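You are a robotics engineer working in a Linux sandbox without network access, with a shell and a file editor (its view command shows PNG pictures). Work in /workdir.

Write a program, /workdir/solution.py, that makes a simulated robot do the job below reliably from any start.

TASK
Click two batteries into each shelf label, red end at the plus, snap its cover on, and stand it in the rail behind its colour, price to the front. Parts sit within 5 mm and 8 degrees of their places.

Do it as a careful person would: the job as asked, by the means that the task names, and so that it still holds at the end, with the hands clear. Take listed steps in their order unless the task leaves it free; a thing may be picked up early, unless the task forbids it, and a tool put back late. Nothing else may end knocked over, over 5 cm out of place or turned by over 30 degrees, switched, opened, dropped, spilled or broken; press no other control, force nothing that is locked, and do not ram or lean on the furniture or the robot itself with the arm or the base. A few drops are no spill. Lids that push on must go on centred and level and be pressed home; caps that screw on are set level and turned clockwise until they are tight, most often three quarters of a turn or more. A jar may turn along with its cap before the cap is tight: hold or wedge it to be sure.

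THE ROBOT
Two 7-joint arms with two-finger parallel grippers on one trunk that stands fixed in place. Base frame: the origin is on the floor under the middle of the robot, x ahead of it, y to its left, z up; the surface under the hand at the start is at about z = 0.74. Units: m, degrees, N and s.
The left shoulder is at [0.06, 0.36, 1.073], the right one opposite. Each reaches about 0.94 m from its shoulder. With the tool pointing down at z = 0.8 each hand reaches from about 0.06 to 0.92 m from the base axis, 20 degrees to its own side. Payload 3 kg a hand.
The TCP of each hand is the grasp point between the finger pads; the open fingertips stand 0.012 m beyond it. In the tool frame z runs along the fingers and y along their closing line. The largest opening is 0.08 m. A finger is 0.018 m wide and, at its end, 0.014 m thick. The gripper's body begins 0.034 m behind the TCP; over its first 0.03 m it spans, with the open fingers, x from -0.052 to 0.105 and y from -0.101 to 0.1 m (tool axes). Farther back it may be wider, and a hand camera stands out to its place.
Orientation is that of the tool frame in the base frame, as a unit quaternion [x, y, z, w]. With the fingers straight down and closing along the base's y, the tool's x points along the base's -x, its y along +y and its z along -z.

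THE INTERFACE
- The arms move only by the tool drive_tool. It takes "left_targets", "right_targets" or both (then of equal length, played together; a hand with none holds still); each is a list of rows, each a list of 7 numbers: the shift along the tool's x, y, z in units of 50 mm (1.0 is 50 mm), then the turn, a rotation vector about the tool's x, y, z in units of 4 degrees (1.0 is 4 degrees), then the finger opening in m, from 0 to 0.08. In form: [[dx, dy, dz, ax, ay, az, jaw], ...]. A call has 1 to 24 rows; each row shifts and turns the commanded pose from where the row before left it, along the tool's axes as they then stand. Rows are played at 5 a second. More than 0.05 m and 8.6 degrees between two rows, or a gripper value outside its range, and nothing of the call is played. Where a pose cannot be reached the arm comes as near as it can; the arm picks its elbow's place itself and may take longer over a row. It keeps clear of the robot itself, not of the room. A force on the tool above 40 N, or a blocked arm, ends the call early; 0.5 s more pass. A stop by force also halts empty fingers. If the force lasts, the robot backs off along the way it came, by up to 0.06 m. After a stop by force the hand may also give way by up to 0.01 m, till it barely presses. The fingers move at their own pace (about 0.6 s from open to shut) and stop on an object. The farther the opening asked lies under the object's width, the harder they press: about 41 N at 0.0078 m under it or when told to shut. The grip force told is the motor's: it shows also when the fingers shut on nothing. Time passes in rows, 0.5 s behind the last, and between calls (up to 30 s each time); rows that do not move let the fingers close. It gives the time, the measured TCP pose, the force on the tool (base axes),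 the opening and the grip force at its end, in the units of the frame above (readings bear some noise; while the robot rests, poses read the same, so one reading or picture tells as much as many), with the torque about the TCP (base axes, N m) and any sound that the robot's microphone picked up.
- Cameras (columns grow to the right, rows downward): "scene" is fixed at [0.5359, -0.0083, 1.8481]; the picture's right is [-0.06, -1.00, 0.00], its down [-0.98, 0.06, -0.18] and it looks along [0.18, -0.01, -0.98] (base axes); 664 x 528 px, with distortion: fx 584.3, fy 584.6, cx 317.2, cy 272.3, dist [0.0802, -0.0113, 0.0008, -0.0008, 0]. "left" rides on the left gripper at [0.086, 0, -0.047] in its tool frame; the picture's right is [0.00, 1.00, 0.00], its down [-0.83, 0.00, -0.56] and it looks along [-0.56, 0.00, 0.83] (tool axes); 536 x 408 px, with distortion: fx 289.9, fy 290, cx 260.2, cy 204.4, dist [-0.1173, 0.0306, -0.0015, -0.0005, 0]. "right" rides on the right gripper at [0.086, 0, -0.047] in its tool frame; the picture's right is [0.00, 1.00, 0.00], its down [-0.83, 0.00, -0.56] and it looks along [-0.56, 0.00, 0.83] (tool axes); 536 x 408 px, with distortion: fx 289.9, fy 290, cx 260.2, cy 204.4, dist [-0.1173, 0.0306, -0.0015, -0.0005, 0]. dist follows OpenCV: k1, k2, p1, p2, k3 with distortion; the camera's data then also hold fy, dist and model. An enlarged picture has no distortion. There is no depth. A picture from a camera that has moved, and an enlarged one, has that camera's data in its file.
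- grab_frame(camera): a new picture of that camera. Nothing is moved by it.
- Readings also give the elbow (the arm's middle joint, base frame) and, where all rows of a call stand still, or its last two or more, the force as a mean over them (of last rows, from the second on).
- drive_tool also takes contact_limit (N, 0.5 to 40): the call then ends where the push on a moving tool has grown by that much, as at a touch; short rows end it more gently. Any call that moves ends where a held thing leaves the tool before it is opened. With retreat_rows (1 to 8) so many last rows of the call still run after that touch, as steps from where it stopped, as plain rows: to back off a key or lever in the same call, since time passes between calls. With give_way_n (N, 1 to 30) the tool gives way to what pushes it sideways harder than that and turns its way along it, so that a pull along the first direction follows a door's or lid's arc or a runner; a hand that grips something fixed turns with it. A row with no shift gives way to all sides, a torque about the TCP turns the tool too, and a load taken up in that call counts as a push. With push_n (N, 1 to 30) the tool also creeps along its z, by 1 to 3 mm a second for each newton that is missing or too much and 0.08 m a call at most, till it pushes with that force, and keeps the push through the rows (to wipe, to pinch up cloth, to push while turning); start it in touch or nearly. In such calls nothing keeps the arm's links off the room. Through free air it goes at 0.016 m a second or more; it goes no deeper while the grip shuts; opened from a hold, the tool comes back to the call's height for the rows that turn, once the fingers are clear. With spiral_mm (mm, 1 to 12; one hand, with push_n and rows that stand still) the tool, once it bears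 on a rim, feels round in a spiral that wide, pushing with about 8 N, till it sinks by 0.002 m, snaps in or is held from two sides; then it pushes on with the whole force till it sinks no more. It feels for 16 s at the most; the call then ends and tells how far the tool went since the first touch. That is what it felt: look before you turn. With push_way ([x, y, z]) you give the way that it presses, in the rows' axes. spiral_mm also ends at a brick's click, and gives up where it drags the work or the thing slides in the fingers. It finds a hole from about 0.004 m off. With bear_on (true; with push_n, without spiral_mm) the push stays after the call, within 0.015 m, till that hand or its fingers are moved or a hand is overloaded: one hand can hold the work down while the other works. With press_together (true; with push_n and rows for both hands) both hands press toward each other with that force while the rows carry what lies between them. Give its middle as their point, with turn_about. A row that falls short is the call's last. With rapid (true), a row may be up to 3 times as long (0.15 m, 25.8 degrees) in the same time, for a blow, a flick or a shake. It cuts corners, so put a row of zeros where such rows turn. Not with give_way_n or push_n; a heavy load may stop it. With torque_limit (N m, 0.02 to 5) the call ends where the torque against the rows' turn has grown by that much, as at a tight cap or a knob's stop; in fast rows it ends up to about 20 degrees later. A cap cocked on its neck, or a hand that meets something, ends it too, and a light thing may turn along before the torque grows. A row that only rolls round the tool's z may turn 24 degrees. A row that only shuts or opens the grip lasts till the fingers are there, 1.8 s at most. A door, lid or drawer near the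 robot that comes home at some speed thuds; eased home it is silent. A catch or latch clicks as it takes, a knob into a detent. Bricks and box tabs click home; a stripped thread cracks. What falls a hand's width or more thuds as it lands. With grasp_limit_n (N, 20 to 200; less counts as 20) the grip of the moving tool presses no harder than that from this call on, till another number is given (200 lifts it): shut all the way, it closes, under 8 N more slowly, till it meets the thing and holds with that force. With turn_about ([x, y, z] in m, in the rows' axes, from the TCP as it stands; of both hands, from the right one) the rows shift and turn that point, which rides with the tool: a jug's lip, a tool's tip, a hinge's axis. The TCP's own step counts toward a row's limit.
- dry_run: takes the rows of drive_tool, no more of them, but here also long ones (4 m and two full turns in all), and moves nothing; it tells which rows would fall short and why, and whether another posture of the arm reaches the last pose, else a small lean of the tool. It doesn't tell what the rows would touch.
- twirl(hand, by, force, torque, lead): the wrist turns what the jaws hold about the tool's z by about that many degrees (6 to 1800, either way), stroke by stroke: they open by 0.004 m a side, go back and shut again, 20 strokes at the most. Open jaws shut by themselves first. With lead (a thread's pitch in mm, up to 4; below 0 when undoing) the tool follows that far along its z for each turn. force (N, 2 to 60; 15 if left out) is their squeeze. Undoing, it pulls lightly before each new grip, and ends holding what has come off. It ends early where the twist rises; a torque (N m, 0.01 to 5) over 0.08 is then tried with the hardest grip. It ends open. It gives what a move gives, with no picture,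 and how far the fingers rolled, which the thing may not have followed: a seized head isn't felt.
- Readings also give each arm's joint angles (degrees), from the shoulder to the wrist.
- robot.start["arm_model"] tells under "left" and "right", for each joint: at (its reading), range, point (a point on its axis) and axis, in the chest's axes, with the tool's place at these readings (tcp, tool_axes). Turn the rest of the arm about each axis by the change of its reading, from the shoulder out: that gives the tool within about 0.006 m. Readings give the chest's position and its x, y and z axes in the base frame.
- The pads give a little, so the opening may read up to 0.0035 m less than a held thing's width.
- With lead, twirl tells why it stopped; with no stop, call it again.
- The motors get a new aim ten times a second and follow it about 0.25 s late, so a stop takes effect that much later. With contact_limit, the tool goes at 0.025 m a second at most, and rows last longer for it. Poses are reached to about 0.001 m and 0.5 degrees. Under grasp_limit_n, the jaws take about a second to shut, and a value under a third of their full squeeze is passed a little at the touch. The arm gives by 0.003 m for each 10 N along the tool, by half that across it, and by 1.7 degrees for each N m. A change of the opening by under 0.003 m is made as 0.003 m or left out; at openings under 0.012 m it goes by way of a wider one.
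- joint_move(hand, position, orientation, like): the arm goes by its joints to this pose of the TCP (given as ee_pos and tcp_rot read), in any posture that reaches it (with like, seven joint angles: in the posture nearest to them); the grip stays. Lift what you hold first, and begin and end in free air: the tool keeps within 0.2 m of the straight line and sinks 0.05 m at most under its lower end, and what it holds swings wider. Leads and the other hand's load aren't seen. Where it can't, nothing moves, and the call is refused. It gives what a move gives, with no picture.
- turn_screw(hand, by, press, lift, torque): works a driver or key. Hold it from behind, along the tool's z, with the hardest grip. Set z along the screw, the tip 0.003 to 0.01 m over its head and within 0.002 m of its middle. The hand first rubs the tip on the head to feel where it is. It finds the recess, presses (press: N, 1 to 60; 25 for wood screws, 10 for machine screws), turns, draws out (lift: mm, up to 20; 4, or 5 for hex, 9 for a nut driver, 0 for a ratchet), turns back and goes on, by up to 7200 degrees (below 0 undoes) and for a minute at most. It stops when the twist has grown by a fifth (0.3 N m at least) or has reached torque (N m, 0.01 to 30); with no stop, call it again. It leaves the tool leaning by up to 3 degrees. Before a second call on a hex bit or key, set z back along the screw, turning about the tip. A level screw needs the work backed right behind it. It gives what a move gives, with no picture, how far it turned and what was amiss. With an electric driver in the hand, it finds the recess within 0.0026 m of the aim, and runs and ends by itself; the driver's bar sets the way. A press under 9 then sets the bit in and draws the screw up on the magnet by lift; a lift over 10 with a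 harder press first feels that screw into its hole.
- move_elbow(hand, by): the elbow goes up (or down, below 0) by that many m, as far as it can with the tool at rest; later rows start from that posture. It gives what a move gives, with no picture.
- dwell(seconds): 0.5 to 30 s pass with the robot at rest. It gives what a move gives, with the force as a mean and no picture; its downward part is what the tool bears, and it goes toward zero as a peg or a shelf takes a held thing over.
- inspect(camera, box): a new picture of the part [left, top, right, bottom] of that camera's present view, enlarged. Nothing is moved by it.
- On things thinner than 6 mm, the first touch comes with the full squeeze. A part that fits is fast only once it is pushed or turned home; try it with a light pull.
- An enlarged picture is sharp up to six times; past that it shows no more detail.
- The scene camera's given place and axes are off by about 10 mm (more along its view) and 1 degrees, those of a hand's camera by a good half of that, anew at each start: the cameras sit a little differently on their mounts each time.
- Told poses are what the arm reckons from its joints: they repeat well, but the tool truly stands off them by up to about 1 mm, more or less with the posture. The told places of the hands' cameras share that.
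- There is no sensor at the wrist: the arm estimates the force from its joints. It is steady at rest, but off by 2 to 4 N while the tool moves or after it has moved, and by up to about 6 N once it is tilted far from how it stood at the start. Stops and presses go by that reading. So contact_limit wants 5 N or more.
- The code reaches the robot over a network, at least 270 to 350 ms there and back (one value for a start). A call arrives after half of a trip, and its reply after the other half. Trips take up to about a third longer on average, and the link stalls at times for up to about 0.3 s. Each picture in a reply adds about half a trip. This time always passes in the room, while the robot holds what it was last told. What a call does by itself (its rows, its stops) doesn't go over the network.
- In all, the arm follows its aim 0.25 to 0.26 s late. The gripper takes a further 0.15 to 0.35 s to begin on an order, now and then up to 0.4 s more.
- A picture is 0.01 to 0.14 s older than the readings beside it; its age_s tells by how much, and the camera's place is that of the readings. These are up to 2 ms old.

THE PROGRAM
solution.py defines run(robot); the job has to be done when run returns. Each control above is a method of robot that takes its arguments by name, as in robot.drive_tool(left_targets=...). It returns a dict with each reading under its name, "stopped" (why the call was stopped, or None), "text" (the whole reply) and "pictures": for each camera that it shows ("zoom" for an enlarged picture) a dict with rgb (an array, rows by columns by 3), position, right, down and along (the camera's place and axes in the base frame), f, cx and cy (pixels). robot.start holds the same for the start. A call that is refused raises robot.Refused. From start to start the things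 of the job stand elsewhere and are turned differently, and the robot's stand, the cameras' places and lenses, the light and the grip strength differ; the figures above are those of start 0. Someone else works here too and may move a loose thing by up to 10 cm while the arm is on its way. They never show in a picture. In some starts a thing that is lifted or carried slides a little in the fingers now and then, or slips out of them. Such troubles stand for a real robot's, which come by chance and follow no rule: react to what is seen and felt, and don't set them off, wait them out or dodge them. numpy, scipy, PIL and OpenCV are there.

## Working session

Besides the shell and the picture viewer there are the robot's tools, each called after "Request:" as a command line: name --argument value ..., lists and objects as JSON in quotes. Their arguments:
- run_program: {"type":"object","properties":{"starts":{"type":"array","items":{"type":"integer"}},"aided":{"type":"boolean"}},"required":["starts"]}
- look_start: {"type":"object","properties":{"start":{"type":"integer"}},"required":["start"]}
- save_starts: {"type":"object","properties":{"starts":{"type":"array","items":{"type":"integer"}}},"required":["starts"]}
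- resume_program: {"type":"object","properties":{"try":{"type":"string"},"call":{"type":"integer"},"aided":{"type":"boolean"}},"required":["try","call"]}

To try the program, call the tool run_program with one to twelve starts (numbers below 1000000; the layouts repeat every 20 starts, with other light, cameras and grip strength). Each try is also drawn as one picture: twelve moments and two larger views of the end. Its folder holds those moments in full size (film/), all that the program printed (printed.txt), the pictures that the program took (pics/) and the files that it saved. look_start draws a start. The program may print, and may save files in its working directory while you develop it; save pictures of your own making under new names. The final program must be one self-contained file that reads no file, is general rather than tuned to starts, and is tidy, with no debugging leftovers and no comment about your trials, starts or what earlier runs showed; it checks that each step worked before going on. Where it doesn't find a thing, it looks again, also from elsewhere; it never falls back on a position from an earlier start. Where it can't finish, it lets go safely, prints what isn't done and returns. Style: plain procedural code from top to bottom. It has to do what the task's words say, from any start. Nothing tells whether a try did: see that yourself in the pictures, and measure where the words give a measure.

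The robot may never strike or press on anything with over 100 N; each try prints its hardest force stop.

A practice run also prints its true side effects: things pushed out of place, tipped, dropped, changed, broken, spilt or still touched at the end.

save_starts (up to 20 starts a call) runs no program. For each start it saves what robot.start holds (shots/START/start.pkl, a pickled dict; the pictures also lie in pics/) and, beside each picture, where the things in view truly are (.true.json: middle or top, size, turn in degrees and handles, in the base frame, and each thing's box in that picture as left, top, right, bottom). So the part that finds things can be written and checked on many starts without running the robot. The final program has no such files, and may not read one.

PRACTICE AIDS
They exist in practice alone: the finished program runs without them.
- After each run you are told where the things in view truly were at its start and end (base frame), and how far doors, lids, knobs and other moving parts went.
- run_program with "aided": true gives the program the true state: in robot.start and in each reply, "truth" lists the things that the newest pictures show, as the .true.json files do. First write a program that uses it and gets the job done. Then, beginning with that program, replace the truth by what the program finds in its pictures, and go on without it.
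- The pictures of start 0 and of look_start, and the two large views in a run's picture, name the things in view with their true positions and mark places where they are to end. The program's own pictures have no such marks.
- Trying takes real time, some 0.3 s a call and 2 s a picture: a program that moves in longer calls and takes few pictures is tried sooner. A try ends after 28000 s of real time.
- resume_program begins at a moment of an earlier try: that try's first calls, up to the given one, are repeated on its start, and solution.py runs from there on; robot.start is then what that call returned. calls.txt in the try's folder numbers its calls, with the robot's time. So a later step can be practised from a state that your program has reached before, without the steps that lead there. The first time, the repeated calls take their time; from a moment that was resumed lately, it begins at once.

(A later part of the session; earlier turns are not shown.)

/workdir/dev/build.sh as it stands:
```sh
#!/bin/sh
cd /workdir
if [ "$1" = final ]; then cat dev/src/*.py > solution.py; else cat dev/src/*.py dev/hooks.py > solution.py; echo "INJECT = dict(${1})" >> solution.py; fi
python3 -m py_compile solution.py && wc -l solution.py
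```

```bash
cd /workdir; sh dev/build.sh final; cp solution.py dev/final_061.py; cp -r dev/src dev/src_061; md5sum solution.py; grep -n -i -E "forced|inject|truth|pickle|open\(|debug|start [0-9]|trial" solution.py; awk 'length>120' solution.py | wc -l; sed -n 1,560p solution.py
```

```text
1613 solution.py
aa148116ee33c066118740de52c3817a  solution.py
463:        def errors(trial):
464:            off = misfit(view, match, guess @ nudge(trial * spread))[match.found]
465:            return np.r_[0.5 * softened(off / slack), trial]
0
"""Put batteries and covers on three shelf labels and stand them in the rail.

Parts are found by fitting small edge models to the hand cameras' pictures.
A label is laid where both arms reach it; the left hand brings its batteries
and the right hand its cover. The left hand then passes it to the right hand,
which stands it in the pocket behind the tag of its colour.

Lengths are in metres, angles in degrees, and poses are 4 x 4 matrices.
"""
from contextlib import suppress
from itertools import permutations, product

import cv2
import numpy as np
from numpy.linalg import inv, norm
from scipy.optimize import least_squares
from scipy.spatial.transform import Rotation

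COLOURS = ("pink", "yellow", "teal")
TONES = COLOURS + ("red", "blue", "grey", "slate", "green")

# A label's frame lies in the middle of its price face: x runs to the bare
# tongue, y to the plus marks and z out of the battery side.
PLATE = (0.076, 0.059, 0.008)
DISPLAY = (-0.033, 0.021), (-0.0246, 0.0246)
BAYS = (-0.0185, 0.0025)
COVER = (0.0537, 0.0586, 0.014)
COVER_X = -0.008
BATTERY_LENGTH = 0.044
BATTERY_RADIUS = 0.00525
RED_FROM = 0.0092         # from the middle of a battery to its red end
BATTERY_REST = 0.0058     # a battery lies this far over its seat before it clicks
COVER_REST = 0.0015       # the same for a cover
CRADLE_AXIS = 0.0132      # heights over the board
TAG_HEIGHT = 0.0125
POCKET_DEPTH = 0.015
POCKET_X = 0.026          # from the middle of a tag to the middle of its pocket
POCKET_PITCH = 0.095
BOARD_THICKNESS = 0.008
LEAFLET_GAP = 0.035       # the leaflet stands at least this far behind the board
TABLE_TOP = 0.74          # a first guess
ARM_LENGTH = 0.715        # from the shoulder to the wrist, with the elbow almost straight
FINGERTIP = 0.012         # from the TCP to the end of the fingers
WIDEST = 0.08             # opening of the fingers
GAPE = 0.008              # the fingers open this much wider than what they take
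RELEASE = 0.005           # and this much to let it go
SQUEEZE = 20              # newtons; the cover's walls are thin
SURE = 0.8                # the share of a model's edges that leaves no doubt,
FOUND = 0.65              # that has to show from close by,
GLIMPSED = 0.55           # and that is worth a closer look
ROUNDS = 24               # how often the scene is looked at anew before giving up


class Record:
    """A bundle of named values."""

    def __init__(self, **fields):
        self.__dict__.update(fields)


class Setback(Exception):
    """A step did not work out; the scene has to be looked at again."""


S = Record()              # the robot, its hands and what is known of the scene


# ------------------------------------------------------------------ geometry

def frame(x=0.0, y=0.0, z=0.0, yaw=0.0, pitch=0.0, roll=0.0):
    pose = np.eye(4)
    pose[:3, :3] = Rotation.from_euler("ZYX", [yaw, pitch, roll], degrees=True).as_matrix()
    pose[:3, 3] = x, y, z
    return pose


def pointing(x=0.0, y=0.0, z=0.0, spin=0.0, lean=0.0):
    """A tool pose with the fingers down; a lean lowers the camera, which is at -x for no spin."""
    return frame(x, y, z, yaw=spin, pitch=180 - lean)


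def nudge(step):
    """The pose of a shift and a rotation vector (radians)."""
    pose = np.eye(4)
    pose[:3, :3] = cv2.Rodrigues(np.array(step[3:], float))[0]
    pose[:3, 3] = step[:3]
    return pose


def difference(first, second):
    """The step that leads from one pose to another, in the axes of the first."""
    between = inv(first) @ second
    return np.r_[between[:3, 3], Rotation.from_matrix(between[:3, :3]).as_rotvec()]


def alike(first, second, shift, turn):
    step = difference(first, second)
    return norm(step[:3]) < shift and np.degrees(norm(step[3:])) < turn


def carry(pose, points):
    return np.asarray(points) @ pose[:3, :3].T + pose[:3, 3]


def unit(vectors):
    return vectors / np.maximum(norm(vectors, axis=-1, keepdims=True), 1e-12)


def wrap(angle):
    return (angle + 180.0) % 360.0 - 180.0


def heading(vector):
    return np.degrees(np.arctan2(vector[1], vector[0]))


def gap(first, second):
    """How far apart two poses are, seen from above."""
    return norm(first[:2, 3] - second[:2, 3])


def box(xs, ys, zs):
    """A box as its pose and half sizes."""
    spans = np.array([xs, ys, zs], float)
    return frame(*spans.mean(axis=1)), np.abs(spans[:, 1] - spans[:, 0]) / 2


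def moved(boxes, pose):
    return [(pose @ place, half) for place, half in boxes]


def grown(boxes, margin):
    return [(place, half + margin) for place, half in boxes]


def clearance(boxes, others):
    """The narrowest gap between two sets of boxes; below 0 they overlap."""
    places = np.array([place for place, _ in others])
    halves = np.array([half for _, half in others])
    narrowest = np.inf
    for place, half in boxes:
        offsets = places[:, :3, 3] - place[:3, 3]
        turns = np.abs(place[:3, :3].T @ places[:, :3, :3])
        mine = np.abs(offsets @ place[:3, :3]) - half - np.einsum("nij,nj->ni", turns, halves)
        theirs = np.abs(np.einsum("ni,nij->nj", offsets, places[:, :3, :3])) - halves - half @ turns
        narrowest = min(narrowest, np.c_[mine, theirs].max(axis=1).min())
    return narrowest


def hidden(points, eye, boxes):
    """Which points have one of the boxes between them and the eye."""
    result = np.zeros(len(points), bool)
    for place, half in boxes:
        start = (points - place[:3, 3]) @ place[:3, :3]
        ray = (eye - points) @ place[:3, :3] + 1e-12
        near, far = (-half - start) / ray, (half - start) / ray
        enter = np.maximum(np.minimum(near, far).max(axis=1), 0.0)
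        result |= enter < np.minimum(np.maximum(near, far).min(axis=1), 1.0)
    return result


def finger_boxes(opening):
    boxes = []
    for side in (-1, 1):
        for half_x, ys, zs in ((0.009, (0.0, 0.014), (-0.007, FINGERTIP)),
                               (0.0095, (0.008, 0.021), (-0.015, -0.007)),
                               (0.0105, (0.012, 0.026), (-0.040, -0.015))):
            boxes.append(box((-half_x, half_x), side * (opening / 2 + np.array(ys)), zs))
    return boxes


def palm_boxes():
    return [box((-0.025, 0.025), (-0.101, 0.101), (-0.09, -0.034)),
            box((-0.052, 0.105), (-0.025, 0.025), (-0.08, -0.034)),
            box((-0.05, 0.05), (-0.05, 0.05), (-0.25, -0.09))]


# -------------------------------------------------------------------- models
# A model has boxes, which hide things, and points along its edges. An edge
# point shows when its "front" face looks at the camera and its "back" face
# looks away; its tone then lies on the inner side of the edge only.

EDGE = np.dtype([(name, float, 3) for name in ("point", "along", "out", "front", "back")]
                + [("tone", int), ("rounding", float), ("play", float)])


def edge(start, end, out, front, back, tone):
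    start, end = np.array(start, float), np.array(end, float)
    count = max(1, int(norm(end - start) / 0.0025))
    points = np.zeros(count, EDGE)
    points["point"] = start + np.outer(np.arange(1, count + 1) / (count + 1), end - start)
    points["along"], points["out"] = unit(end - start), unit(np.array(out, float))
    points["front"], points["back"], points["tone"] = front, back, TONES.index(tone)
    return points


def rectangle(xs, ys):
    return np.array([(xs[0], ys[0]), (xs[1], ys[0]), (xs[1], ys[1]), (xs[0], ys[1])])


def prism(outline, low, high, tone):
    """The edges of a convex solid of one tone; its outline runs anticlockwise."""
    following = np.roll(outline, -1, axis=0)
    sides = unit(np.cross(np.c_[following - outline, np.zeros(len(outline))], (0, 0, 1)))
    up = np.array([0.0, 0.0, 1.0])
    edges = []
    for a, b, side, next_side in zip(outline, following, sides, np.roll(sides, -1, axis=0)):
        for start, end, other in (((*a, high), (*b, high), up), ((*a, low), (*b, low), -up),
                                  ((*b, low), (*b, high), next_side)):
            edges += [edge(start, end, side + other, side, other, tone),
                      edge(start, end, side + other, other, side, tone)]
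    return Record(edges=np.concatenate(edges), boxes=[])


def patch(xs, ys, z, tone, facing=1, hole=False):
    """A printed rectangle of this tone, or a hole in a face of this tone."""
    outline = rectangle(xs, ys)
    normal = np.array([0, 0, facing])
    edges = [edge((*a, z), (*b, z), np.cross((*(b - a), 0), (0, 0, -1 if hole else 1)),
                  normal, -normal, tone)
             for a, b in zip(outline, np.roll(outline, -1, axis=0))]
    return Record(edges=np.concatenate(edges), boxes=[])


def placed(model, pose):
    edges = model.edges.copy()
    edges["point"] = carry(pose, edges["point"])
    for name in ("along", "out", "front", "back"):
        edges[name] = edges[name] @ pose[:3, :3].T
    return Record(edges=edges, boxes=moved(model.boxes, pose))


def joined(models, boxes=()):
    return Record(edges=np.concatenate([model.edges for model in models]),
                  boxes=[each for model in models for each in model.boxes] + list(boxes))


def slab(size, tone, rounding):
    x, y, top = size[0] / 2 - rounding, size[1] / 2 - rounding, size[2] - rounding
    model = prism(rectangle((-x, x), (-y, y)), rounding, top, tone)
    model.edges["rounding"] = rounding
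    model.boxes = grown([box((-x, x), (-y, y), (rounding, top))], 0.6 * rounding)
    return model


def cover_model():
    return slab(COVER, "grey", 0.0005)


def cover_top_model():
    """A lying cover is known by its top; its sides take the tint of what it lies on."""
    x, y = COVER[0] / 2 - 0.0003, COVER[1] / 2 - 0.0003
    top = patch((-x, x), (-y, y), COVER[2], "slate")
    top.edges["play"] = 0.0001
    return joined([top], cover_model().boxes)


def battery_model():
    """The frame lies in the battery's middle, with x towards the red end."""
    angles = np.radians(np.arange(0, 360, 18))
    ring = 0.985 * BATTERY_RADIUS * np.c_[np.cos(angles), np.sin(angles)]
    end = BATTERY_LENGTH / 2 - 0.0005     # the ends are chamfered
    core = [box((-0.0035, 0.0035), (-0.0035, 0.0035), (0.0002 - end, end - 0.0002))]
    return placed(joined([prism(ring, -end, RED_FROM, "blue"), prism(ring, RED_FROM, end, "red")],
                         core + moved(core, frame(yaw=45))), frame(pitch=90))


def battery_seat(bay):
    return frame(BAYS[bay], 0, PLATE[2] + BATTERY_RADIUS, yaw=90)


def cover_seat():
    return frame(COVER_X, 0, PLATE[2])


def label_model(colour, filled=(), covered=False):
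    """A label with batteries in the filled bays; an empty bay shows a dark strip with a red plus end."""
    top = PLATE[2]
    parts = [slab(PLATE, colour, 0.0015), patch(*DISPLAY, 0, colour, facing=-1, hole=True)]
    if covered:
        cover = placed(cover_model(), cover_seat())
        cover.edges["play"] = 0.0004
        return joined(parts + [cover])
    ribs = [box((-0.0325, 0.0165), (side * 0.023, side * 0.027), (top, 0.015))
            for side in (-1, 1)]
    for bay, x in enumerate(BAYS):
        ribs += [box((x + side * 0.0055, x + side * 0.009), (y - 0.003, y + 0.003), (top, 0.0145))
                 for side in (-1, 1) for y in (-0.0155, 0.0155)]
        if bay in filled:
            parts.append(placed(battery_model(), battery_seat(bay)))
        else:
            strip = (x - 0.004, x + 0.004)
            parts += [patch(strip, (-0.021, 0.021), top, colour, hole=True),
                      patch(strip, (0.008, 0.021), top, "red")]
    return joined(parts, grown(ribs, 0.0004))


def tag_model(colour):
    """The frame lies in the middle of a rail's tag, with x towards its pocket."""
    xs, ys = (-0.010, 0.010), (-0.032, 0.032)
    rail = [box((-0.014, 0.066), (-0.055, 0.055), (-TAG_HEIGHT, -0.001)),
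            box((POCKET_X - 0.009, POCKET_X + 0.009), (-0.036, 0.036), (-0.001, POCKET_DEPTH))]
    return joined([patch(xs, ys, 0, colour), patch(xs, ys, 0, "grey", hole=True)], rail)


# -------------------------------------------------------------------- vision

def ramp(values, low, high):
    return np.clip((values - low) / (high - low), 0.0, 1.0)


def tone_maps(rgb):
    """For each pixel, how well it fits each of TONES, from 0 to 1."""
    hue = cv2.cvtColor(rgb, cv2.COLOR_RGB2HSV)[..., 0]
    peak = rgb.max(axis=2) + 6
    strength = (peak - 6 - rgb.min(axis=2)) / peak
    greenness = (rgb[..., 1] - (rgb[..., 0] + rgb[..., 2]) / 2) / peak
    warmth = (rgb[..., 0] - rgb[..., 2]) / peak
    glare = ramp(peak, 180, 250)          # brightly lit colours are paler

    def band(middle, half, weakest):
        inside = 1 - ramp(np.abs(wrap(hue - middle)), half - 3, half + 3)
        return inside * ramp(strength, weakest - 0.05, weakest + 0.05)

    red = band(3, 15, 0.47)
    lilac = band(300, 40, 0.0) * ramp(-greenness, 0.04, 0.06) * ramp(peak, 130, 160)    # pink under a sheen
    pink = np.maximum(band(325, 36, 0.22 - 0.15 * glare), lilac) * (1 - red)
    yellow = np.maximum(band(55, 15, 0.44 - 0.1 * glare),
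                        band(63, 12, 0.28) * ramp(peak, 100, 140))      # under a sheen it is as pale as wood
    grey = (1 - ramp(greenness, 0.08, 0.14)) * (1 - ramp(strength, 0.25, 0.35)) * (1 - pink * glare) * (1 - lilac)
    slate = grey * (1 - ramp(greenness, 0.025, 0.065)) * (1 - ramp(warmth, -0.03, 0.05))
    brightest = cv2.dilate(peak * (slate > 0.5), np.ones((17, 17))) + 1
    slate *= ramp(peak / brightest, 0.6, 0.8)                           # a cover's top, not its shaded side
    green = band(138, 35, 0.13) * ramp(greenness, 0.08, 0.14)
    return np.dstack([pink, yellow, band(189, 16, 0.30), red, band(228, 22, 0.40), grey, slate, green])


def white_balance(rgb):
    """Channel gains that give the green board its usual tint, if it is in view."""
    smooth = cv2.GaussianBlur(rgb.astype(np.float32), (0, 0), 1.5)
    board = smooth[tone_maps(smooth)[..., TONES.index("green")] > 0.8]
    if len(board) < 2000:
        return np.ones(3, np.float32)
    tint = np.median(board, axis=0)
    return (np.array([0.735, 1.0, 0.87]) * tint[1] / tint).astype(np.float32)


def camera_pose(picture):
    pose = frame(*picture["position"])
    axes = np.array([picture["right"], picture["down"], picture["along"]]).T
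    pose[:3, :3] = Rotation.from_matrix(axes).as_matrix()
    return pose


def make_view(picture, camera, gains, blockers=()):
    """A picture made ready for fitting; the blockers are boxes that hide what is behind them."""
    rgb = cv2.GaussianBlur(picture["rgb"].astype(np.float32), (0, 0), 0.8)
    rgb *= gains ** (1 - ramp(rgb.max(axis=2, keepdims=True), 235, 252))
    return Record(rgb=rgb, tones=tone_maps(rgb), camera=camera, blockers=list(blockers),
                  f=picture["f"], centre=np.array([picture["cx"], picture["cy"]]),
                  dist=np.array(picture.get("dist", (0, 0))[:2]))


def project(view, points):
    local = (points - view.camera[:3, 3]) @ view.camera[:3, :3]
    flat = local[..., :2] / np.maximum(local[..., 2:], 1e-4)
    spread = np.minimum((flat ** 2).sum(axis=-1, keepdims=True), 2.0)
    return flat * (1 + view.dist[0] * spread + view.dist[1] * spread ** 2) * view.f + view.centre


def in_picture(view, pixels, margin=0):
    size = np.array(view.rgb.shape[1::-1])
    return ((pixels >= margin) & (pixels <= size - 1 - margin)).all(axis=-1)


def tones_at(view, pixels, tone=slice(None)):
    columns = np.clip(np.rint(pixels[..., 0]), 0, view.rgb.shape[1] - 1).astype(int)
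    rows = np.clip(np.rint(pixels[..., 1]), 0, view.rgb.shape[0] - 1).astype(int)
    return view.tones[rows, columns, tone]


def top_view(view, xs, ys, z):
    """The tone maps on a level grid; what the camera does not see is zero."""
    points = np.stack(np.meshgrid(xs, ys, [z], indexing="ij"), axis=-1).reshape(-1, 3)
    pixels = project(view, points)
    seen = in_picture(view, pixels)
    seen[seen] = ~hidden(points[seen], view.camera[:3, 3], view.blockers)
    return (tones_at(view, pixels) * seen[:, None]).reshape(len(xs), len(ys), -1)


def showing_edges(camera, blockers, model, pose):
    """The edge points that show, with their outward directions across the line of sight."""
    eye = carry(inv(pose), camera[:3, 3])
    sight = eye - model.edges["point"]
    edges = model.edges[((sight * model.edges["front"]).sum(axis=1) > 0)
                        & ((sight * model.edges["back"]).sum(axis=1) < 0)]
    across = unit(np.cross(eye - edges["point"], edges["along"]))
    across *= np.sign((across * edges["out"]).sum(axis=1, keepdims=True))
    edges["point"] += across * edges["rounding"][:, None]
    seen = ~hidden(edges["point"], eye, model.boxes + moved(blockers, inv(pose)))
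    return edges[seen], across[seen] @ pose[:3, :3].T


def match_edges(view, model, pose, reach):
    """Look for each edge point in the picture, up to reach from where it should be."""
    edges, across = showing_edges(view.camera, view.blockers, model, pose)
    points = carry(pose, edges["point"])
    pixels = project(view, points)
    inside = in_picture(view, pixels, 6)
    edges, across, points, pixels = edges[inside], across[inside], points[inside], pixels[inside]
    if len(edges) < 8:
        return None
    normals = unit(across @ view.camera[:3, :2])
    scale = view.f / np.median((points - view.camera[:3, 3]) @ view.camera[:3, 2])
    width, span = int(np.clip(0.001 * scale, 3, 7)), int(max(2, reach * scale))

    steps = np.arange(-span - width, span + width) + 0.5
    line = pixels[:, None] + steps[None, :, None] * normals[:, None]
    sums = np.cumsum(np.pad(tones_at(view, line, edges["tone"][:, None]), ((0, 0), (1, 0))), axis=1)
    contrast = (2 * sums[:, width:-width] - sums[:, :-2 * width] - sums[:, 2 * width:]) / width
    best = (contrast * (1 - 0.3 * np.linspace(-1, 1, 2 * span + 1) ** 2)).argmax(axis=1)
    found = contrast[np.arange(len(best)), best] > 0.3

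    # The edge lies where the colour is halfway between those of its two sides.
    offsets = (best - span).astype(float)
    for _ in range(2):
        line = pixels[:, None] + (offsets[:, None] + np.linspace(-width, width, 13))[..., None] * normals[:, None]
        colours = cv2.remap(view.rgb, line.astype(np.float32), None, cv2.INTER_LINEAR,
                            borderMode=cv2.BORDER_REPLICATE)
        inner, outer = colours[:, :3].mean(axis=1), colours[:, -3:].mean(axis=1)
        share = ((colours.mean(axis=1) - outer) * (inner - outer)).sum(axis=1)
        share /= ((inner - outer) ** 2).sum(axis=1) + 1e-6
        offsets += np.clip((share - 0.5) * 2 * width * 13 / 12, -width / 3, width / 3)
    return Record(points=edges["point"], normals=normals, found=found,
                  pixels=pixels + offsets[:, None] * normals,
                  noise=np.maximum(0.6, (0.00025 + edges["play"]) * scale))


def misfit(view, match, pose):
    """How far each matched point lies from its edge, in units of the noise."""
    errors = project(view, carry(pose, match.points)) - match.pixels
    return (errors * match.normals).sum(axis=1) / match.noise


def softened(errors):
    """Errors for a least squares fit in which outliers count little."""
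    return np.sign(errors) * np.sqrt(np.log1p(errors ** 2))


def fit(view, model, guess, shifts, turns, reach=0.004):
    """Fit a model near a guess that is sure to within these shifts and turns (its own axes).

    Returns the pose and the share of its edge points that agree with the picture.
    """
    spread = np.maximum(np.r_[shifts, np.radians(turns)], 1e-6)
    step = np.zeros(6)
    for reach_now in (reach, reach / 2, 0.0015, 0.001):
        match = match_edges(view, model, guess @ nudge(step * spread), reach_now)
        if match is None or match.found.sum() < 8:
            return guess, 0.0
        slack = max(1.0, reach_now / 0.0015)

        def errors(trial):
            off = misfit(view, match, guess @ nudge(trial * spread))[match.found]
            return np.r_[0.5 * softened(off / slack), trial]

        step = least_squares(errors, step, method="lm", xtol=1e-4, ftol=1e-4).x
    pose = guess @ nudge(step * spread)
    return pose, agreement(view, model, pose)


def surest(fits):
    """Of several poses, each with its share, the one that agrees best."""
    return max(fits, key=lambda found: found[1], default=(None, 0.0))


def agreement(view, model, pose, spared=0.5):
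    """The share of edge points that are where they should be; some may be out of sight."""
    match = match_edges(view, model, pose, 0.001)
    if match is None:
        return 0.0
    good = match.found & (np.abs(misfit(view, match, pose)) < 2.5)
    return good.sum() / max(len(good), len(showing_edges(view.camera, [], model, pose)[0]) * (1 - spared))


def search(view, thing, rest, middle, radius):
    """The two best poses of a thing that lies near middle as rest says, turned any of its ways."""
    cell, margin = 0.0015, 50
    reach = int(radius / cell)
    grid = cell * np.arange(-reach - margin, reach + margin + 1)
    eye, level = view.camera[:3, 3], S.board_top + 0.008
    tones = cv2.GaussianBlur(top_view(view, middle[0] + grid, middle[1] + grid, level), (0, 0), 0.8)
    windows = np.lib.stride_tricks.sliding_window_view(tones, (2 * reach + 1,) * 2, axis=(0, 1))
    yaws = np.arange(-thing.turn, thing.turn, 6)
    scores = np.zeros((len(yaws), 2 * reach + 1, 2 * reach + 1))
    for score, yaw in zip(scores, yaws):
        pose = frame(*middle[:2], S.board_top, yaw) @ rest
        edges, across = showing_edges(view.camera, [], thing.model, pose)
        for sign in (1, -1):
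            rays = carry(pose, edges["point"]) - sign * 0.0022 * across - eye
            spots = eye[:2] + rays[:, :2] * (level - eye[2]) / rays[:, 2:] - middle[:2]
            cells = np.clip(np.rint(spots / cell).astype(int) + margin, 0, 2 * margin)
            score += sign * windows[cells[:, 0], cells[:, 1], edges["tone"]].mean(axis=0)
    poses = []
    while len(poses) < 2 and scores.max() > 0.25:
        turn, row, column = np.unravel_index(scores.argmax(), scores.shape)
        poses.append(frame(middle[0] + (row - reach) * cell, middle[1] + (column - reach) * cell,
                           S.board_top, yaws[turn]) @ rest)
        similar = np.abs(wrap(yaws - yaws[turn])) < 25
        scores[similar, max(0, row - 8):row + 9, max(0, column - 8):column + 9] = 0
    return poses



# -------------------------------------------------------------------- motion

def note(reply):
    """Keep the readings of a reply, and tell whether its call was stopped."""
    for hand in S.hands:
        hand.pose = frame(*reply[hand.name + "_ee_pos"])
        hand.pose[:3, :3] = Rotation.from_quat(reply[hand.name + "_tcp_rot"]).as_matrix()
        hand.width = reply[hand.name + "_gripper_width"]
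        hand.push = reply[hand.name + "_wrist_force"][2]
        hand.joints = np.array(reply[hand.name + "_joint angles"])
    heard = [line for line in reply.get("text", "").splitlines() if "heard" in line]
    S.snapped |= any("snap" in line for line in heard)
    S.popped |= any("pop" in line for line in heard)
    return bool(reply.get("stopped"))


def bearing(hand, pose):
    """A tool's lean (a level rotation vector), its spin, and the wrist's twist from its middle."""
    axis = np.cross((0, 0, -1), pose[:3, 2])
    lean = unit(axis) * np.arctan2(norm(axis), -pose[2, 2])
    middle = heading(pose[:3, 3] - hand.shoulder) - 45 * hand.side
    twist = wrap(heading(-cv2.Rodrigues(-lean)[0] @ pose[:3, 0]) - middle)
    return lean, middle + twist, twist


def spare_reach(hand, pose):
    """How much farther the wrist could go; it lies behind the TCP, off the tool's axis towards the shoulder."""
    shoulder = carry(inv(pose), hand.shoulder)
    return ARM_LENGTH - np.hypot(shoulder[2] + 0.21, norm(shoulder[:2]) - 0.088)


def ease(hand, pose):
    """How easily the arm takes a pose: 1 and more is comfortable, below 0 is out of reach."""
    return min(spare_reach(hand, pose) / 0.04, (150 - abs(bearing(hand, pose)[2])) / 25)


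def poses_between(hand, start, goal, stride):
    """Poses along a straight line, turning the way that stays inside the wrist's range."""
    first, last = (np.r_[pose[:3, 3], lean, spin] for pose in (start, goal)
                   for lean, spin, _ in [bearing(hand, pose)])
    span = last - first
    count = int(max(norm(span[:3]) / stride, (np.degrees(norm(span[3:6])) + abs(span[6])) / 8)) + 1
    return [nudge(each[:6]) @ pointing(spin=each[6]) for each in np.linspace(first, last, count + 1)]


def drive(hand, goals, stride=0.04, rest=False, **options):
```

```bash
cd /workdir; sed -n 560,1090p solution.py
```

```text
def drive(hand, goals, stride=0.04, rest=False, **options):
    """Go through these poses, and tell whether the arm was stopped on the way.

    The rows start from the measured pose, so each call takes out the error of the last.
    """
    steps = []
    for start, goal in zip([hand.pose] + goals, goals):
        if not alike(start, goal, 1e-6, 1e-3):
            poses = poses_between(hand, start, goal, stride)
            steps += [difference(*pair) for pair in zip(poses, poses[1:])]
    rows = [np.r_[step[:3] / 0.05, np.degrees(step[3:]) / 4, min(hand.opening, WIDEST)].tolist()
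            for step in steps + [np.zeros(6)] * (2 if rest else 0)]
    hand.parked = False
    for first in range(0, len(rows), 24):
        if note(S.robot.drive_tool(**{hand.name + "_targets": rows[first:first + 24]}, **options)):
            return True
    return False


def check_grips():
    for hand in S.hands:
        if hand.load and hand.width < hand.span - 0.005:
            thing, hand.load = hand.load, None
            raise Setback(f"the {thing.name} has slipped out of the {hand.name} hand")


def move(hand, *goals, stride=0.04, rest=False):
    """Go through these poses, and make sure that the hand has arrived with what it holds."""
    stopped = drive(hand, list(goals), stride, rest)
    check_grips()
    if stopped:
        raise Setback(f"the {hand.name} arm was stopped on its way")
    if not alike(hand.pose, goals[-1], 0.015, 6):
        raise Setback(f"the {hand.name} arm did not get where it should")


def raised(pose, height):
    """A pose lifted to at least this height over the board."""
    return frame(z=max(0.0, S.board_top + height - pose[2, 3])) @ pose


def travel(hand, goal):
    """Go to a pose in free air, over all that is in the way; a load is kept low, so that it cannot fall far."""
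    goal = frame(*unit((hand.shoulder - goal[:3, 3])[:2]) * max(0, 0.005 - spare_reach(hand, goal))) @ goal
    body = finger_boxes(hand.width) + finger_boxes(hand.opening) + palm_boxes()
    body += moved(hand.load.model.boxes, hand.hold) if hand.load else []
    others = obstacles(hand.load) + [level_with(0.015)]
    for height in np.arange(0.03 if hand.load else 0.065, 0.19, 0.005):
        start, end = raised(hand.pose, height), raised(goal, height)
        if all(clearance(moved(body, pose), others) > 0.01 for pose in poses_between(hand, start, end, 0.02)):
            break
    move(hand, start, end, goal, stride=0.02 if hand.load else 0.045, rest=True)


def feel_to(hand, goal, way=(0, 0, -1), distance=0.025):
    """Close in on a pose along this way, gently; tells how far short a touch has ended it."""
    way = np.array(way, float)
    before = frame(*-distance * way) @ goal
    for _ in range(3):
        if not alike(hand.pose, before, 0.0015, 0.8):
            move(hand, before, stride=0.02)
    for short, stride in ((0.008, 0.005), (0.002, 0.0025), (0.0, 0.0025)):
        if drive(hand, [frame(*-short * way) @ goal], stride, contact_limit=8):
            break
    check_grips()
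    return (goal[:3, 3] - hand.pose[:3, 3]) @ way


def grip(hand, opening):
    hand.opening = min(opening, WIDEST)
    note(S.robot.drive_tool(**{hand.name + "_targets": [[0, 0, 0, 0, 0, 0, hand.opening]]},
                            grasp_limit_n=SQUEEZE))


def swing(hand, goal, elbow_out=0):
    """Go to a pose in free air by the joints, if that can be done, with the elbow this far to the side."""
    like = hand.first_joints + elbow_out * np.array([0.7 * hand.side, 1, -hand.side, 0, 0, 0, 0])
    with suppress(S.robot.Refused):
        note(S.robot.joint_move(hand=hand.name, position=goal[:3, 3].tolist(), like=like.tolist(),
                                orientation=Rotation.from_matrix(goal[:3, :3]).as_quat().tolist()))


def park(hand):
    """Take a hand out of the way, and untwist its arm."""
    if hand.parked:
        return
    goal = pointing(0.42, 0.43 * hand.side, S.board_top + 0.24)
    if hand.joints[3] < 25:       # an elbow that has bent the wrong way cannot draw the hand in
        swing(hand, goal)
    move(hand, raised(hand.pose, 0.135), goal)
    if np.abs(hand.joints - hand.first_joints)[[2, 4]].max() > 30:
        swing(hand, goal)
    hand.parked = True


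def make_room_for(hand):
    park(S.left if hand is S.right else S.right)



# --------------------------------------------------------------------- scene
# A thing has a pose, a model, the ways it usually lies ("rests"), the ways it
# may lie on something else ("perches"), how far it can be turned either way,
# and the ways to take it ("grasps").

FACE_UP = frame(z=PLATE[2] + COVER[2], roll=180)


def grasps_at(tips, width, offsets, cost=0.0):
    """Ways to close the fingers along y with their tips at this pose; the plainest cost least."""
    return [Record(width=width, cost=cost + 12 * abs(offset) + abs(lean) / 50,
                   pose=tips @ pointing(offset, 0, 0.00015 * abs(lean), spin, lean) @ frame(z=-FINGERTIP))
            for lean in (0, 20, -20) for offset in {sign * each for each in offsets for sign in (1, -1)}
            for spin in (0, 180)]


def tipped(model, rests, pitches, rolls=()):
    """These rests, tipped either way by these angles, with the lowest edge on the ground."""
    tips = [frame(pitch=each) for each in pitches] + [frame(roll=each) for each in rolls]
    turns = [way @ rest for tip in tips for way in (tip, inv(tip)) for rest in rests]
    return [frame(z=-carry(turn, model.edges["point"])[:, 2].min()) @ turn for turn in turns]


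def new_battery(pose=None):
    model, tips = battery_model(), frame(z=-0.0013)
    grasps = (grasps_at(tips, 2 * BATTERY_RADIUS, (0, 0.008, 0.015, 0.022))
              + grasps_at(frame(roll=16) @ tips, 2 * BATTERY_RADIUS, (0, 0.008), 0.3)
              + grasps_at(frame(roll=-16) @ tips, 2 * BATTERY_RADIUS, (0, 0.008), 0.3)
              + grasps_at(frame(z=-0.0025, yaw=90), BATTERY_LENGTH + 0.001, (0, 0.004), 1.2))
    heights = CRADLE_AXIS, BATTERY_RADIUS, PLATE[2] + BATTERY_RADIUS + BATTERY_REST
    return Record(kind="battery", name="battery", tone="blue", pose=pose, model=model, turn=180, grasps=grasps,
                  rests=[frame(z=height) for height in heights], perches=tipped(model, [frame()], (16, 32)))


def new_cover(pose=None):
    grasps = [grasp for height, cost in ((0.0032, 0), (0.007, 0.3), (0.01, 0.6))
              for yaw, width in ((0, COVER[1]), (90, COVER[0]))
              for grasp in grasps_at(frame(z=height, yaw=yaw), width, (0, 0.012, 0.022), cost + yaw / 900)]
    return Record(kind="cover", name="cover", tone="slate", pose=pose, model=cover_top_model(), turn=90,
                  rests=[frame()], grasps=grasps,
                  perches=[frame(z=0.013)] + tipped(cover_model(), [frame()], (16,), (16,)))


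def new_label(colour):
    tag = Record(kind="rail", name=f"{colour} tag", tone=colour, pose=None, model=tag_model(colour),
                 turn=48, rests=[frame(z=TAG_HEIGHT)], perches=[])
    label = Record(kind="label", name=f"{colour} label", tone=colour, pose=None, turn=180,
                   tag=tag, done=False)
    return equip(label, [], False)


def equip(label, filled, covered):
    """Note which parts a label has; its looks, rests and grasps follow from that."""
    label.filled, label.covered = filled, covered
    label.model = label_model(label.tone, filled, covered)
    label.rests = [frame(), FACE_UP] if covered else [frame()]
    angles = (18, 50, 85) if covered else (16,)
    label.perches = ([frame(z=0.013) @ rest for rest in label.rests]
                     + tipped(label.model, label.rests, angles, angles))
    tips = ([frame(0.003, 0, 0.0052), frame(z=0.009, roll=180)] if covered
            else [frame(0.003, 0, 0.0023)])
    label.grasps = [grasp for each in tips for grasp in grasps_at(each, PLATE[1], (0, 0.015, 0.027))]
    if not covered:
        label.grasps += grasps_at(tips[0] @ frame(z=0.0022), PLATE[1], (0, 0.015, 0.027), 0.5)
    for each in [frame(z=0.0023)] + tips[1:]:
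        label.grasps += grasps_at(each @ frame(yaw=90), PLATE[0], (0, 0.015), 0.8)
    return label


def standing_pose(label):
    return label.tag.pose @ frame(POCKET_X - PLATE[2] / 2, 0, PLATE[0] / 2 - 0.0005, pitch=90)


def face_up(pose):
    return pose[2, 2] < 0


def loose_things():
    return S.batteries + S.covers + [label for label in S.labels if label.pose is not None and not label.done]


def known_things():
    things = S.labels + [label.tag for label in S.labels] + S.batteries + S.covers
    return [thing for thing in things if thing.pose is not None]


def bulk(thing):
    return moved(thing.model.boxes, thing.pose)


def obstacles(*ignored):
    """All that a hand has to keep clear of; the leaflet leans back somewhere behind the board."""
    foot = frame(S.board[0, 1] + LEAFLET_GAP, S.board[1].mean(), S.board_top - BOARD_THICKNESS, pitch=22)
    leaflet = moved([box((0, 0.1), (-0.33, 0.33), (0, 0.3))], foot)
    things = [thing for thing in known_things() if thing not in ignored]
    return leaflet + S.cradles + [each for thing in things for each in bulk(thing)]


def level_with(height):
    """A box that fills all room up to this height over the board."""
    return box((0, 2), (-2, 2), (0, S.board_top + height))


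def plain_view(picture):
    """The view of a picture, with the camera where the picture says it is."""
    return make_view(picture, camera_pose(picture), white_balance(picture["rgb"]))


def look(hand, *things):
    """A view from a hand's camera; it is enlarged round the given things, if there are any."""
    if hand.load:
        hand.load.pose = hand.pose @ hand.hold
    camera = hand.pose @ hand.mount
    if things:
        points = np.vstack([carry(thing.pose, thing.model.edges["point"]) for thing in things])
        pixels = project(Record(**{**vars(hand.whole), "camera": camera}), points)
        size = np.array(hand.whole.rgb.shape[1::-1])
        low = np.clip(pixels.min(axis=0) - 35, 0, size - 100)
        high = np.clip(pixels.max(axis=0) + 35, low + 100, size)
        reply = S.robot.inspect(camera=hand.name, box=[int(each) for each in (*low, *high)])
        picture = reply["pictures"]["zoom"]
    else:
        picture = S.robot.grab_frame(camera=hand.name)["pictures"][hand.name]
    if hand.gains is None:
        hand.gains = white_balance(picture["rgb"])
    view = make_view(picture, camera, hand.gains,
                     grown(moved(finger_boxes(hand.width), hand.pose), 0.0015))
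    view.hand, view.tool = hand, hand.pose
    return view


def past(view, boxes):
    """The same view, knowing that these boxes hide what is behind them."""
    return Record(**{**vars(view), "blockers": view.blockers + grown(boxes, 0.001)})


def inside_board(pose):
    """How far a pose is from the nearest edge of the board; below 0 it is outside."""
    return min(*(pose[:2, 3] - S.board[:, 0]), *(S.board[:, 1] - pose[:2, 3]))


def ground_at(pose):
    return S.board_top - BOARD_THICKNESS * (inside_board(pose) < 0)


def nearest_rest(thing, pose):
    return min(thing.rests, key=lambda rest: abs(ground_at(pose) + rest[2, 3] - pose[2, 3])
               + (face_up(rest) != face_up(pose)))


def lowest_rest(thing, pose):
    return min(thing.rests, key=lambda rest: (face_up(rest) != face_up(pose), rest[2, 3]))


def possible(thing, pose):
    """Whether a loose thing can be at a pose: not inside the rail or a label, nor part of a label.

    What seems to lie well behind the board is a picture on the leaflet, unless it can have rolled there.
    """
    if thing.kind != "battery" and pose[0, 3] > S.board[0, 1] + LEAFLET_GAP:
        return False
    for label in S.labels if thing.kind != "rail" else ():
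        if label.tag.pose is not None and clearance(moved(thing.model.boxes, pose), bulk(label.tag)) < -0.004:
            return False
        if label.pose is None:
            continue
        if thing.kind == "cover" and label.covered and gap(pose, label.pose @ cover_seat()) < 0.025:
            return False
        if thing.kind == "battery":
            offsets = [inv(label.pose @ battery_seat(bay)) @ pose for bay in label.filled]
            in_line = [each for each in offsets if abs(each[1, 3]) < 0.007 and abs(each[1, 0]) < 0.4]
            if (any(abs(each[0, 3]) < 0.035 for each in in_line)
                    or clearance([(pose, np.zeros(3))], bulk(label)[:1]) < 0):
                return False
    return True


def credit(found):
    """What a pose and its share count for; a thing is taken to lie flat unless it clearly does not."""
    pose, share = found
    return share * (1.0 if pose is None or abs(pose[2, 2]) > 1 - 1e-9 else 0.84)


def measure(view, thing, guess):
    """Fit a thing near a guess, both as lying flat and as propped up."""
    pose, share = fit(view, thing.model, guess, (0.01, 0.01, 0.006),
                      (0 if thing.kind == "battery" else 6, 6, 8))
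    ground, eye = ground_at(pose), view.camera[:3, 3]
    rest = nearest_rest(thing, pose if eye[2] < ground + 0.2 else guess)     # heights show only from close by
    level = frame(z=ground, yaw=heading(pose[:3, 0])) @ rest
    seen, wanted = (carry(each, thing.model.edges["point"].mean(axis=0)) for each in (pose, level))
    spot = eye + (seen - eye) * (eye[2] - wanted[2]) / (eye[2] - seen[2])
    lying = fit(view, thing.model, frame(*(spot - wanted)) @ level, (0.005, 0.005, 0), (0, 0, 5), 0.002)
    propped = pose[2, 3] > ground + lowest_rest(thing, pose)[2, 3] + 0.0015
    choices = [lying, (pose, share) if propped else (lying[0], credit((pose, share)))]
    return max((each for each in choices if possible(thing, each[0])), key=credit, default=(None, 0.0))


def locate(view, thing, rests, middle, radius):
    """The best pose of a thing that lies near middle, and its agreement; earlier rests come first."""
    best = None, 0.0
    for rest in rests:
        if best[1] < SURE:
            found = max((measure(view, thing, pose) for pose in search(view, thing, rest, middle, radius)),
                        key=credit, default=best)
            best = found if found[1] > 1.08 * best[1] else best
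    return best


def sight(view, thing):
    """Measure a thing that should be about where it was seen last."""
    near = [other for other in known_things() if other is not thing and gap(other.pose, thing.pose) < 0.1]
    blocked = past(view, [each for other in near if thing.kind != "battery" for each in bulk(other)])
    best = measure(blocked, thing, thing.pose)
    for each, rests in ((blocked, thing.rests), (blocked, thing.perches), (view, thing.rests)):
        if best[1] < FOUND + 0.1 or rests is thing.rests and credit(best) < SURE + 0.05:
            other = locate(each, thing, rests, thing.pose[:3, 3], 0.03)
            best = other if credit(other) > credit(best) + 0.03 else best
    pose, share = best
    if share < GLIMPSED or share < FOUND and not alike(pose, thing.pose, 0.004, 4):
        raise Setback(f"the {thing.name} is not where it was")
    thing.pose = pose


def examine(hand, thing, viewpoint):
    """Measure a thing from close by, and return the view."""
    make_room_for(hand)
    travel(hand, viewpoint)
    view = look(hand, thing)
    sight(view, thing)
    return view


def check_parts(view, label):
    """Strike off the parts that a label is seen to lack."""
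    share = agreement(view, label.model, label.pose)
    for filled in () if face_up(label.pose) else ([0, 1], [0], [1], []):
        if (set(filled) <= set(label.filled)
                and agreement(view, label_model(label.tone, filled), label.pose) > share + 0.1):
            equip(label, filled, False)
            raise Setback(f"a part has come off the {label.name}")


def find_board(views):
    """The board's outline, from the largest green area in these views."""
    xs, ys = np.arange(0.2, 1.1, 0.005), np.arange(-0.95, 0.95, 0.005)
    green = np.max([top_view(view, xs, ys, S.board_top)[..., TONES.index("green")]
                    for view in views], axis=0)
    mask = cv2.morphologyEx((green > 0.6).astype(np.uint8), cv2.MORPH_OPEN, np.ones((3, 3)))
    count, regions = cv2.connectedComponents(cv2.dilate(mask, np.ones((21, 21))))
    if count < 2:
        raise Setback("the board is not in sight")
    rows, columns = np.nonzero(mask & (regions == np.bincount(regions[mask > 0]).argmax()))
    S.board = np.array([np.percentile(xs[rows], (0.3, 99.7)), np.percentile(ys[columns], (0.2, 99.8))])


def blobs(view, tone, width):
    """The middles of patches of a tone that are at least this wide, on and round the board."""
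    cell, own = 0.002, view.camera[1, 3]
    xs = np.arange(S.board[0, 0] - 0.04, S.board[0, 1] + 0.05, cell)
    ys = np.arange(own - 0.27, own + 0.27, cell)
    mask = top_view(view, xs, ys, S.board_top + 0.01)[..., TONES.index(tone)] > 0.5
    mask = cv2.morphologyEx(np.pad(mask, 4).astype(np.uint8), cv2.MORPH_CLOSE, np.ones((3, 3)))
    depth = cv2.GaussianBlur(cv2.distanceTransform(mask, cv2.DIST_L2, 3), (0, 0), 1.0)[4:-4, 4:-4].copy()
    middles = []
    while depth.max() * cell > width / 2 and len(middles) < 16:
        row, column = np.unravel_index(depth.argmax(), depth.shape)
        middles.append(np.array([xs[row], ys[column]]))
        cv2.circle(depth, (int(column), int(row)), int((0.02 + width) / cell), 0, -1)
    return [middle for middle in middles if abs(middle[1] - own) < 0.24]


def detect(views, thing, width, radius, wanted=1):
    """The poses at which such things show, the surest first; doubtful ones count if too few are sure."""
    spots = [(view, middle) for view in views for middle in blobs(view, thing.tone, width)]
    found = []
    for rests in (thing.rests, thing.perches):
        for view, middle in spots:
            if not any(share > SURE and norm(pose[:2, 3] - middle) < radius for pose, share in found):
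                found.append(locate(view, thing, rests, middle, radius))
        poses, shares = [], []
        for pose, share in sorted(found, key=credit, reverse=True):
            if share > GLIMPSED and all(gap(pose, other) > width + 0.012 for other in poses):
                poses.append(pose)
                shares.append(share)
        if sum(share > SURE - 0.05 for share in shares) >= wanted:
            return poses[:wanted]
    return poses


def read_rail(views):
    """Find the rail by its row of tags; the labels that stand in it go with it.

    The order of the colours is settled once all three have shown in one picture.
    """
    tags = [(view, label, pose) for view in views for label in S.labels
            for pose in detect([view], label.tag, 0.008, 0.03)]
    fits = []
    for order in S.orders:
        slots = {colour: frame(y=POCKET_PITCH * (index - 1)) for index, colour in enumerate(order)}
        rail = Record(kind="rail", rests=[frame(z=TAG_HEIGHT)],
                      model=joined([placed(tag_model(colour), slots[colour]) for colour in order]))
        for view, label, pose in tags:
            pose = measure(view, rail, pose @ inv(slots[label.tone]))[0]
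            if pose is not None:
                fits.append((pose, agreement(view, rail.model, pose, spared=0), order, slots))
    if surest(fits)[1] < 0.3:
        raise Setback("the rail is not in sight")
    pose, share, order, slots = surest(fits)
    if share > 0.75:
        S.orders = [order]
    for label in S.labels:
        label.tag.pose = pose @ slots[label.tone]
        if label.done:
            label.pose = standing_pose(label)


def find_label(views, label):
    """Find a lying label. After a pop, one that does not show with its cover may have lost it."""
    for covered in (True, False) if label.covered and S.popped else (label.covered,):
        for pose in detect(views, equip(new_label(label.tone), label.filled, covered), 0.008, 0.04):
            equip(label, label.filled, covered)
            return pose
    return None


def read_scene(views):
    """Find the rail, the labels and the loose parts in the views of a survey."""
    read_rail(views)
    for label in S.labels:
        if not label.done:
            label.pose = find_label(views, label)
    bare = [label for label in S.labels if not label.covered]
    empty_bays = sum(2 - len(label.filled) for label in bare)
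    S.covers = [new_cover(pose) for pose in detect(views, new_cover(), 0.03, 0.025, len(bare))]
    S.batteries = [new_battery(pose) for pose in detect(views, new_battery(), 0.004, 0.02, empty_bays)]


def apparent_pose(view, label, last):
    """Where a label seems to be for a camera whose place is not yet known; it may seem too high or too low."""
    best = None, 0.0
    for height in (last[2, 3] - S.board_top, 0.0, -0.02, 0.02):
        for guess in [last] + search(view, label, frame(z=height), last[:3, 3], 0.06):
            best = surest([best, fit(view, label.model, guess, (0.01,) * 3, (2, 2, 8), 0.008)])
        if best[1] > SURE:
            break
    if best[1] < FOUND:
        raise Setback(f"the {label.name} is not where it was")
    return best[0]


def calibrate(hand, views):
    """Find how the camera sits on the hand, from pictures of a label taken from several sides."""
    for label in S.labels:
        label.pose = find_label(views, label)
    labels = sorted((label for label in S.labels if label.pose is not None),
                    key=lambda each: norm(each.pose[:3, 3] - hand.shoulder))
    if not labels:
        raise Setback("no label is in sight")
    label = labels[:2][-1 if S.variation < 0 else 0]
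    way = label.pose[:3, 3] - hand.shoulder
    outward = frame(*label.pose[:2, 3], S.board_top, yaw=heading(way) + 10 * S.variation,
                    pitch=np.interp(norm(way[:2]), (0.5, 0.78), (14, -16)))
    make_room_for(hand)
    sightings, pose = [], label.pose
    for aside, distance, spin, lean in ((0.07, 0.13, 0, 0), (-0.07, 0.13, 0, 0), (0, 0.085, 0, -18),
                                        (0, 0.09, 0, 18), (0, 0.07, 80, 0), (0, 0.07, -80, 0)):
        travel(hand, outward @ frame(pitch=-lean) @ pointing(0, aside, distance, spin))
        view = look(hand, label)
        pose = apparent_pose(view, label, pose)
        sightings.append((view, match_edges(view, label.model, pose, 0.001)))

    def errors(steps):
        off = [steps[:3] / 0.02, steps[3:6] / 0.05]
        for view, match in sightings:
            view.camera = view.tool @ hand.mount @ nudge(steps[:6])
            off.append(softened(misfit(view, match, pose @ nudge(steps[6:]))[match.found]))
        return np.concatenate(off)

    steps = least_squares(errors, np.zeros(12), x_scale=0.001).x
    errors(steps)
    label.pose = pose @ nudge(steps[6:])
    if min(agreement(view, label.model, label.pose) for view, _ in sightings) < 0.45:
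        raise Setback(f"the {label.name} has moved between two pictures")
    hand.mount = hand.mount @ nudge(steps[:6])
    hand.level = S.board_top + label.pose[2, 3] - ground_at(label.pose)
    S.board_top = np.mean([each.level for each in S.hands if each.level])
    for view in views:
        view.camera = view.tool @ view.hand.mount


def survey():
    """Look along the whole board from above."""
    if S.board is None:
        find_board([plain_view(S.robot.grab_frame(camera=name)["pictures"][name])
                    for name in ("scene", "left", "right")])
    x, y = S.board.mean(axis=1) + (-0.1 + 0.035 * S.variation, 0.04 * S.variation)
    views = []
    for hand, offset in ((S.left, 0.34), (S.left, 0.11), (S.right, -0.11), (S.right, -0.36)):
        make_room_for(hand)
        hand.opening = WIDEST
        travel(hand, pointing(x, y + offset, S.board_top + 0.2, 15 * S.variation))
        views.append(look(hand))
    find_board(views)
    for hand in (S.right, S.left):
        if hand.level is None:
            calibrate(hand, views)
    read_scene(views)


def overlook(thing):
    """The nearer hand for a thing, and a pose from which its camera sees it."""
    hand = S.left if thing.pose[1, 3] > 0 else S.right
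    outward = heading(thing.pose[:3, 3] - hand.shoulder)
    back = max(0.01, norm(thing.pose[:2, 3] - hand.shoulder[:2]) - 0.76)
    return hand, pointing(*thing.pose[:2, 3], S.board_top + 0.1, outward) @ frame(back, yaw=20 * S.variation)


def look_closer():
    """Measure the loose things one by one, as some may have fallen next to or on others."""
    for thing in sorted(loose_things(), key=lambda each: (each.kind != "label", each.pose[1, 3])):
        hand, above = overlook(thing)
        try:
            view = examine(hand, thing, above)
            if thing.kind == "label":
                check_parts(view, thing)
        except Setback:
            S.batteries, S.covers = ([each for each in parts if each is not thing]
                                     for parts in (S.batteries, S.covers))
```

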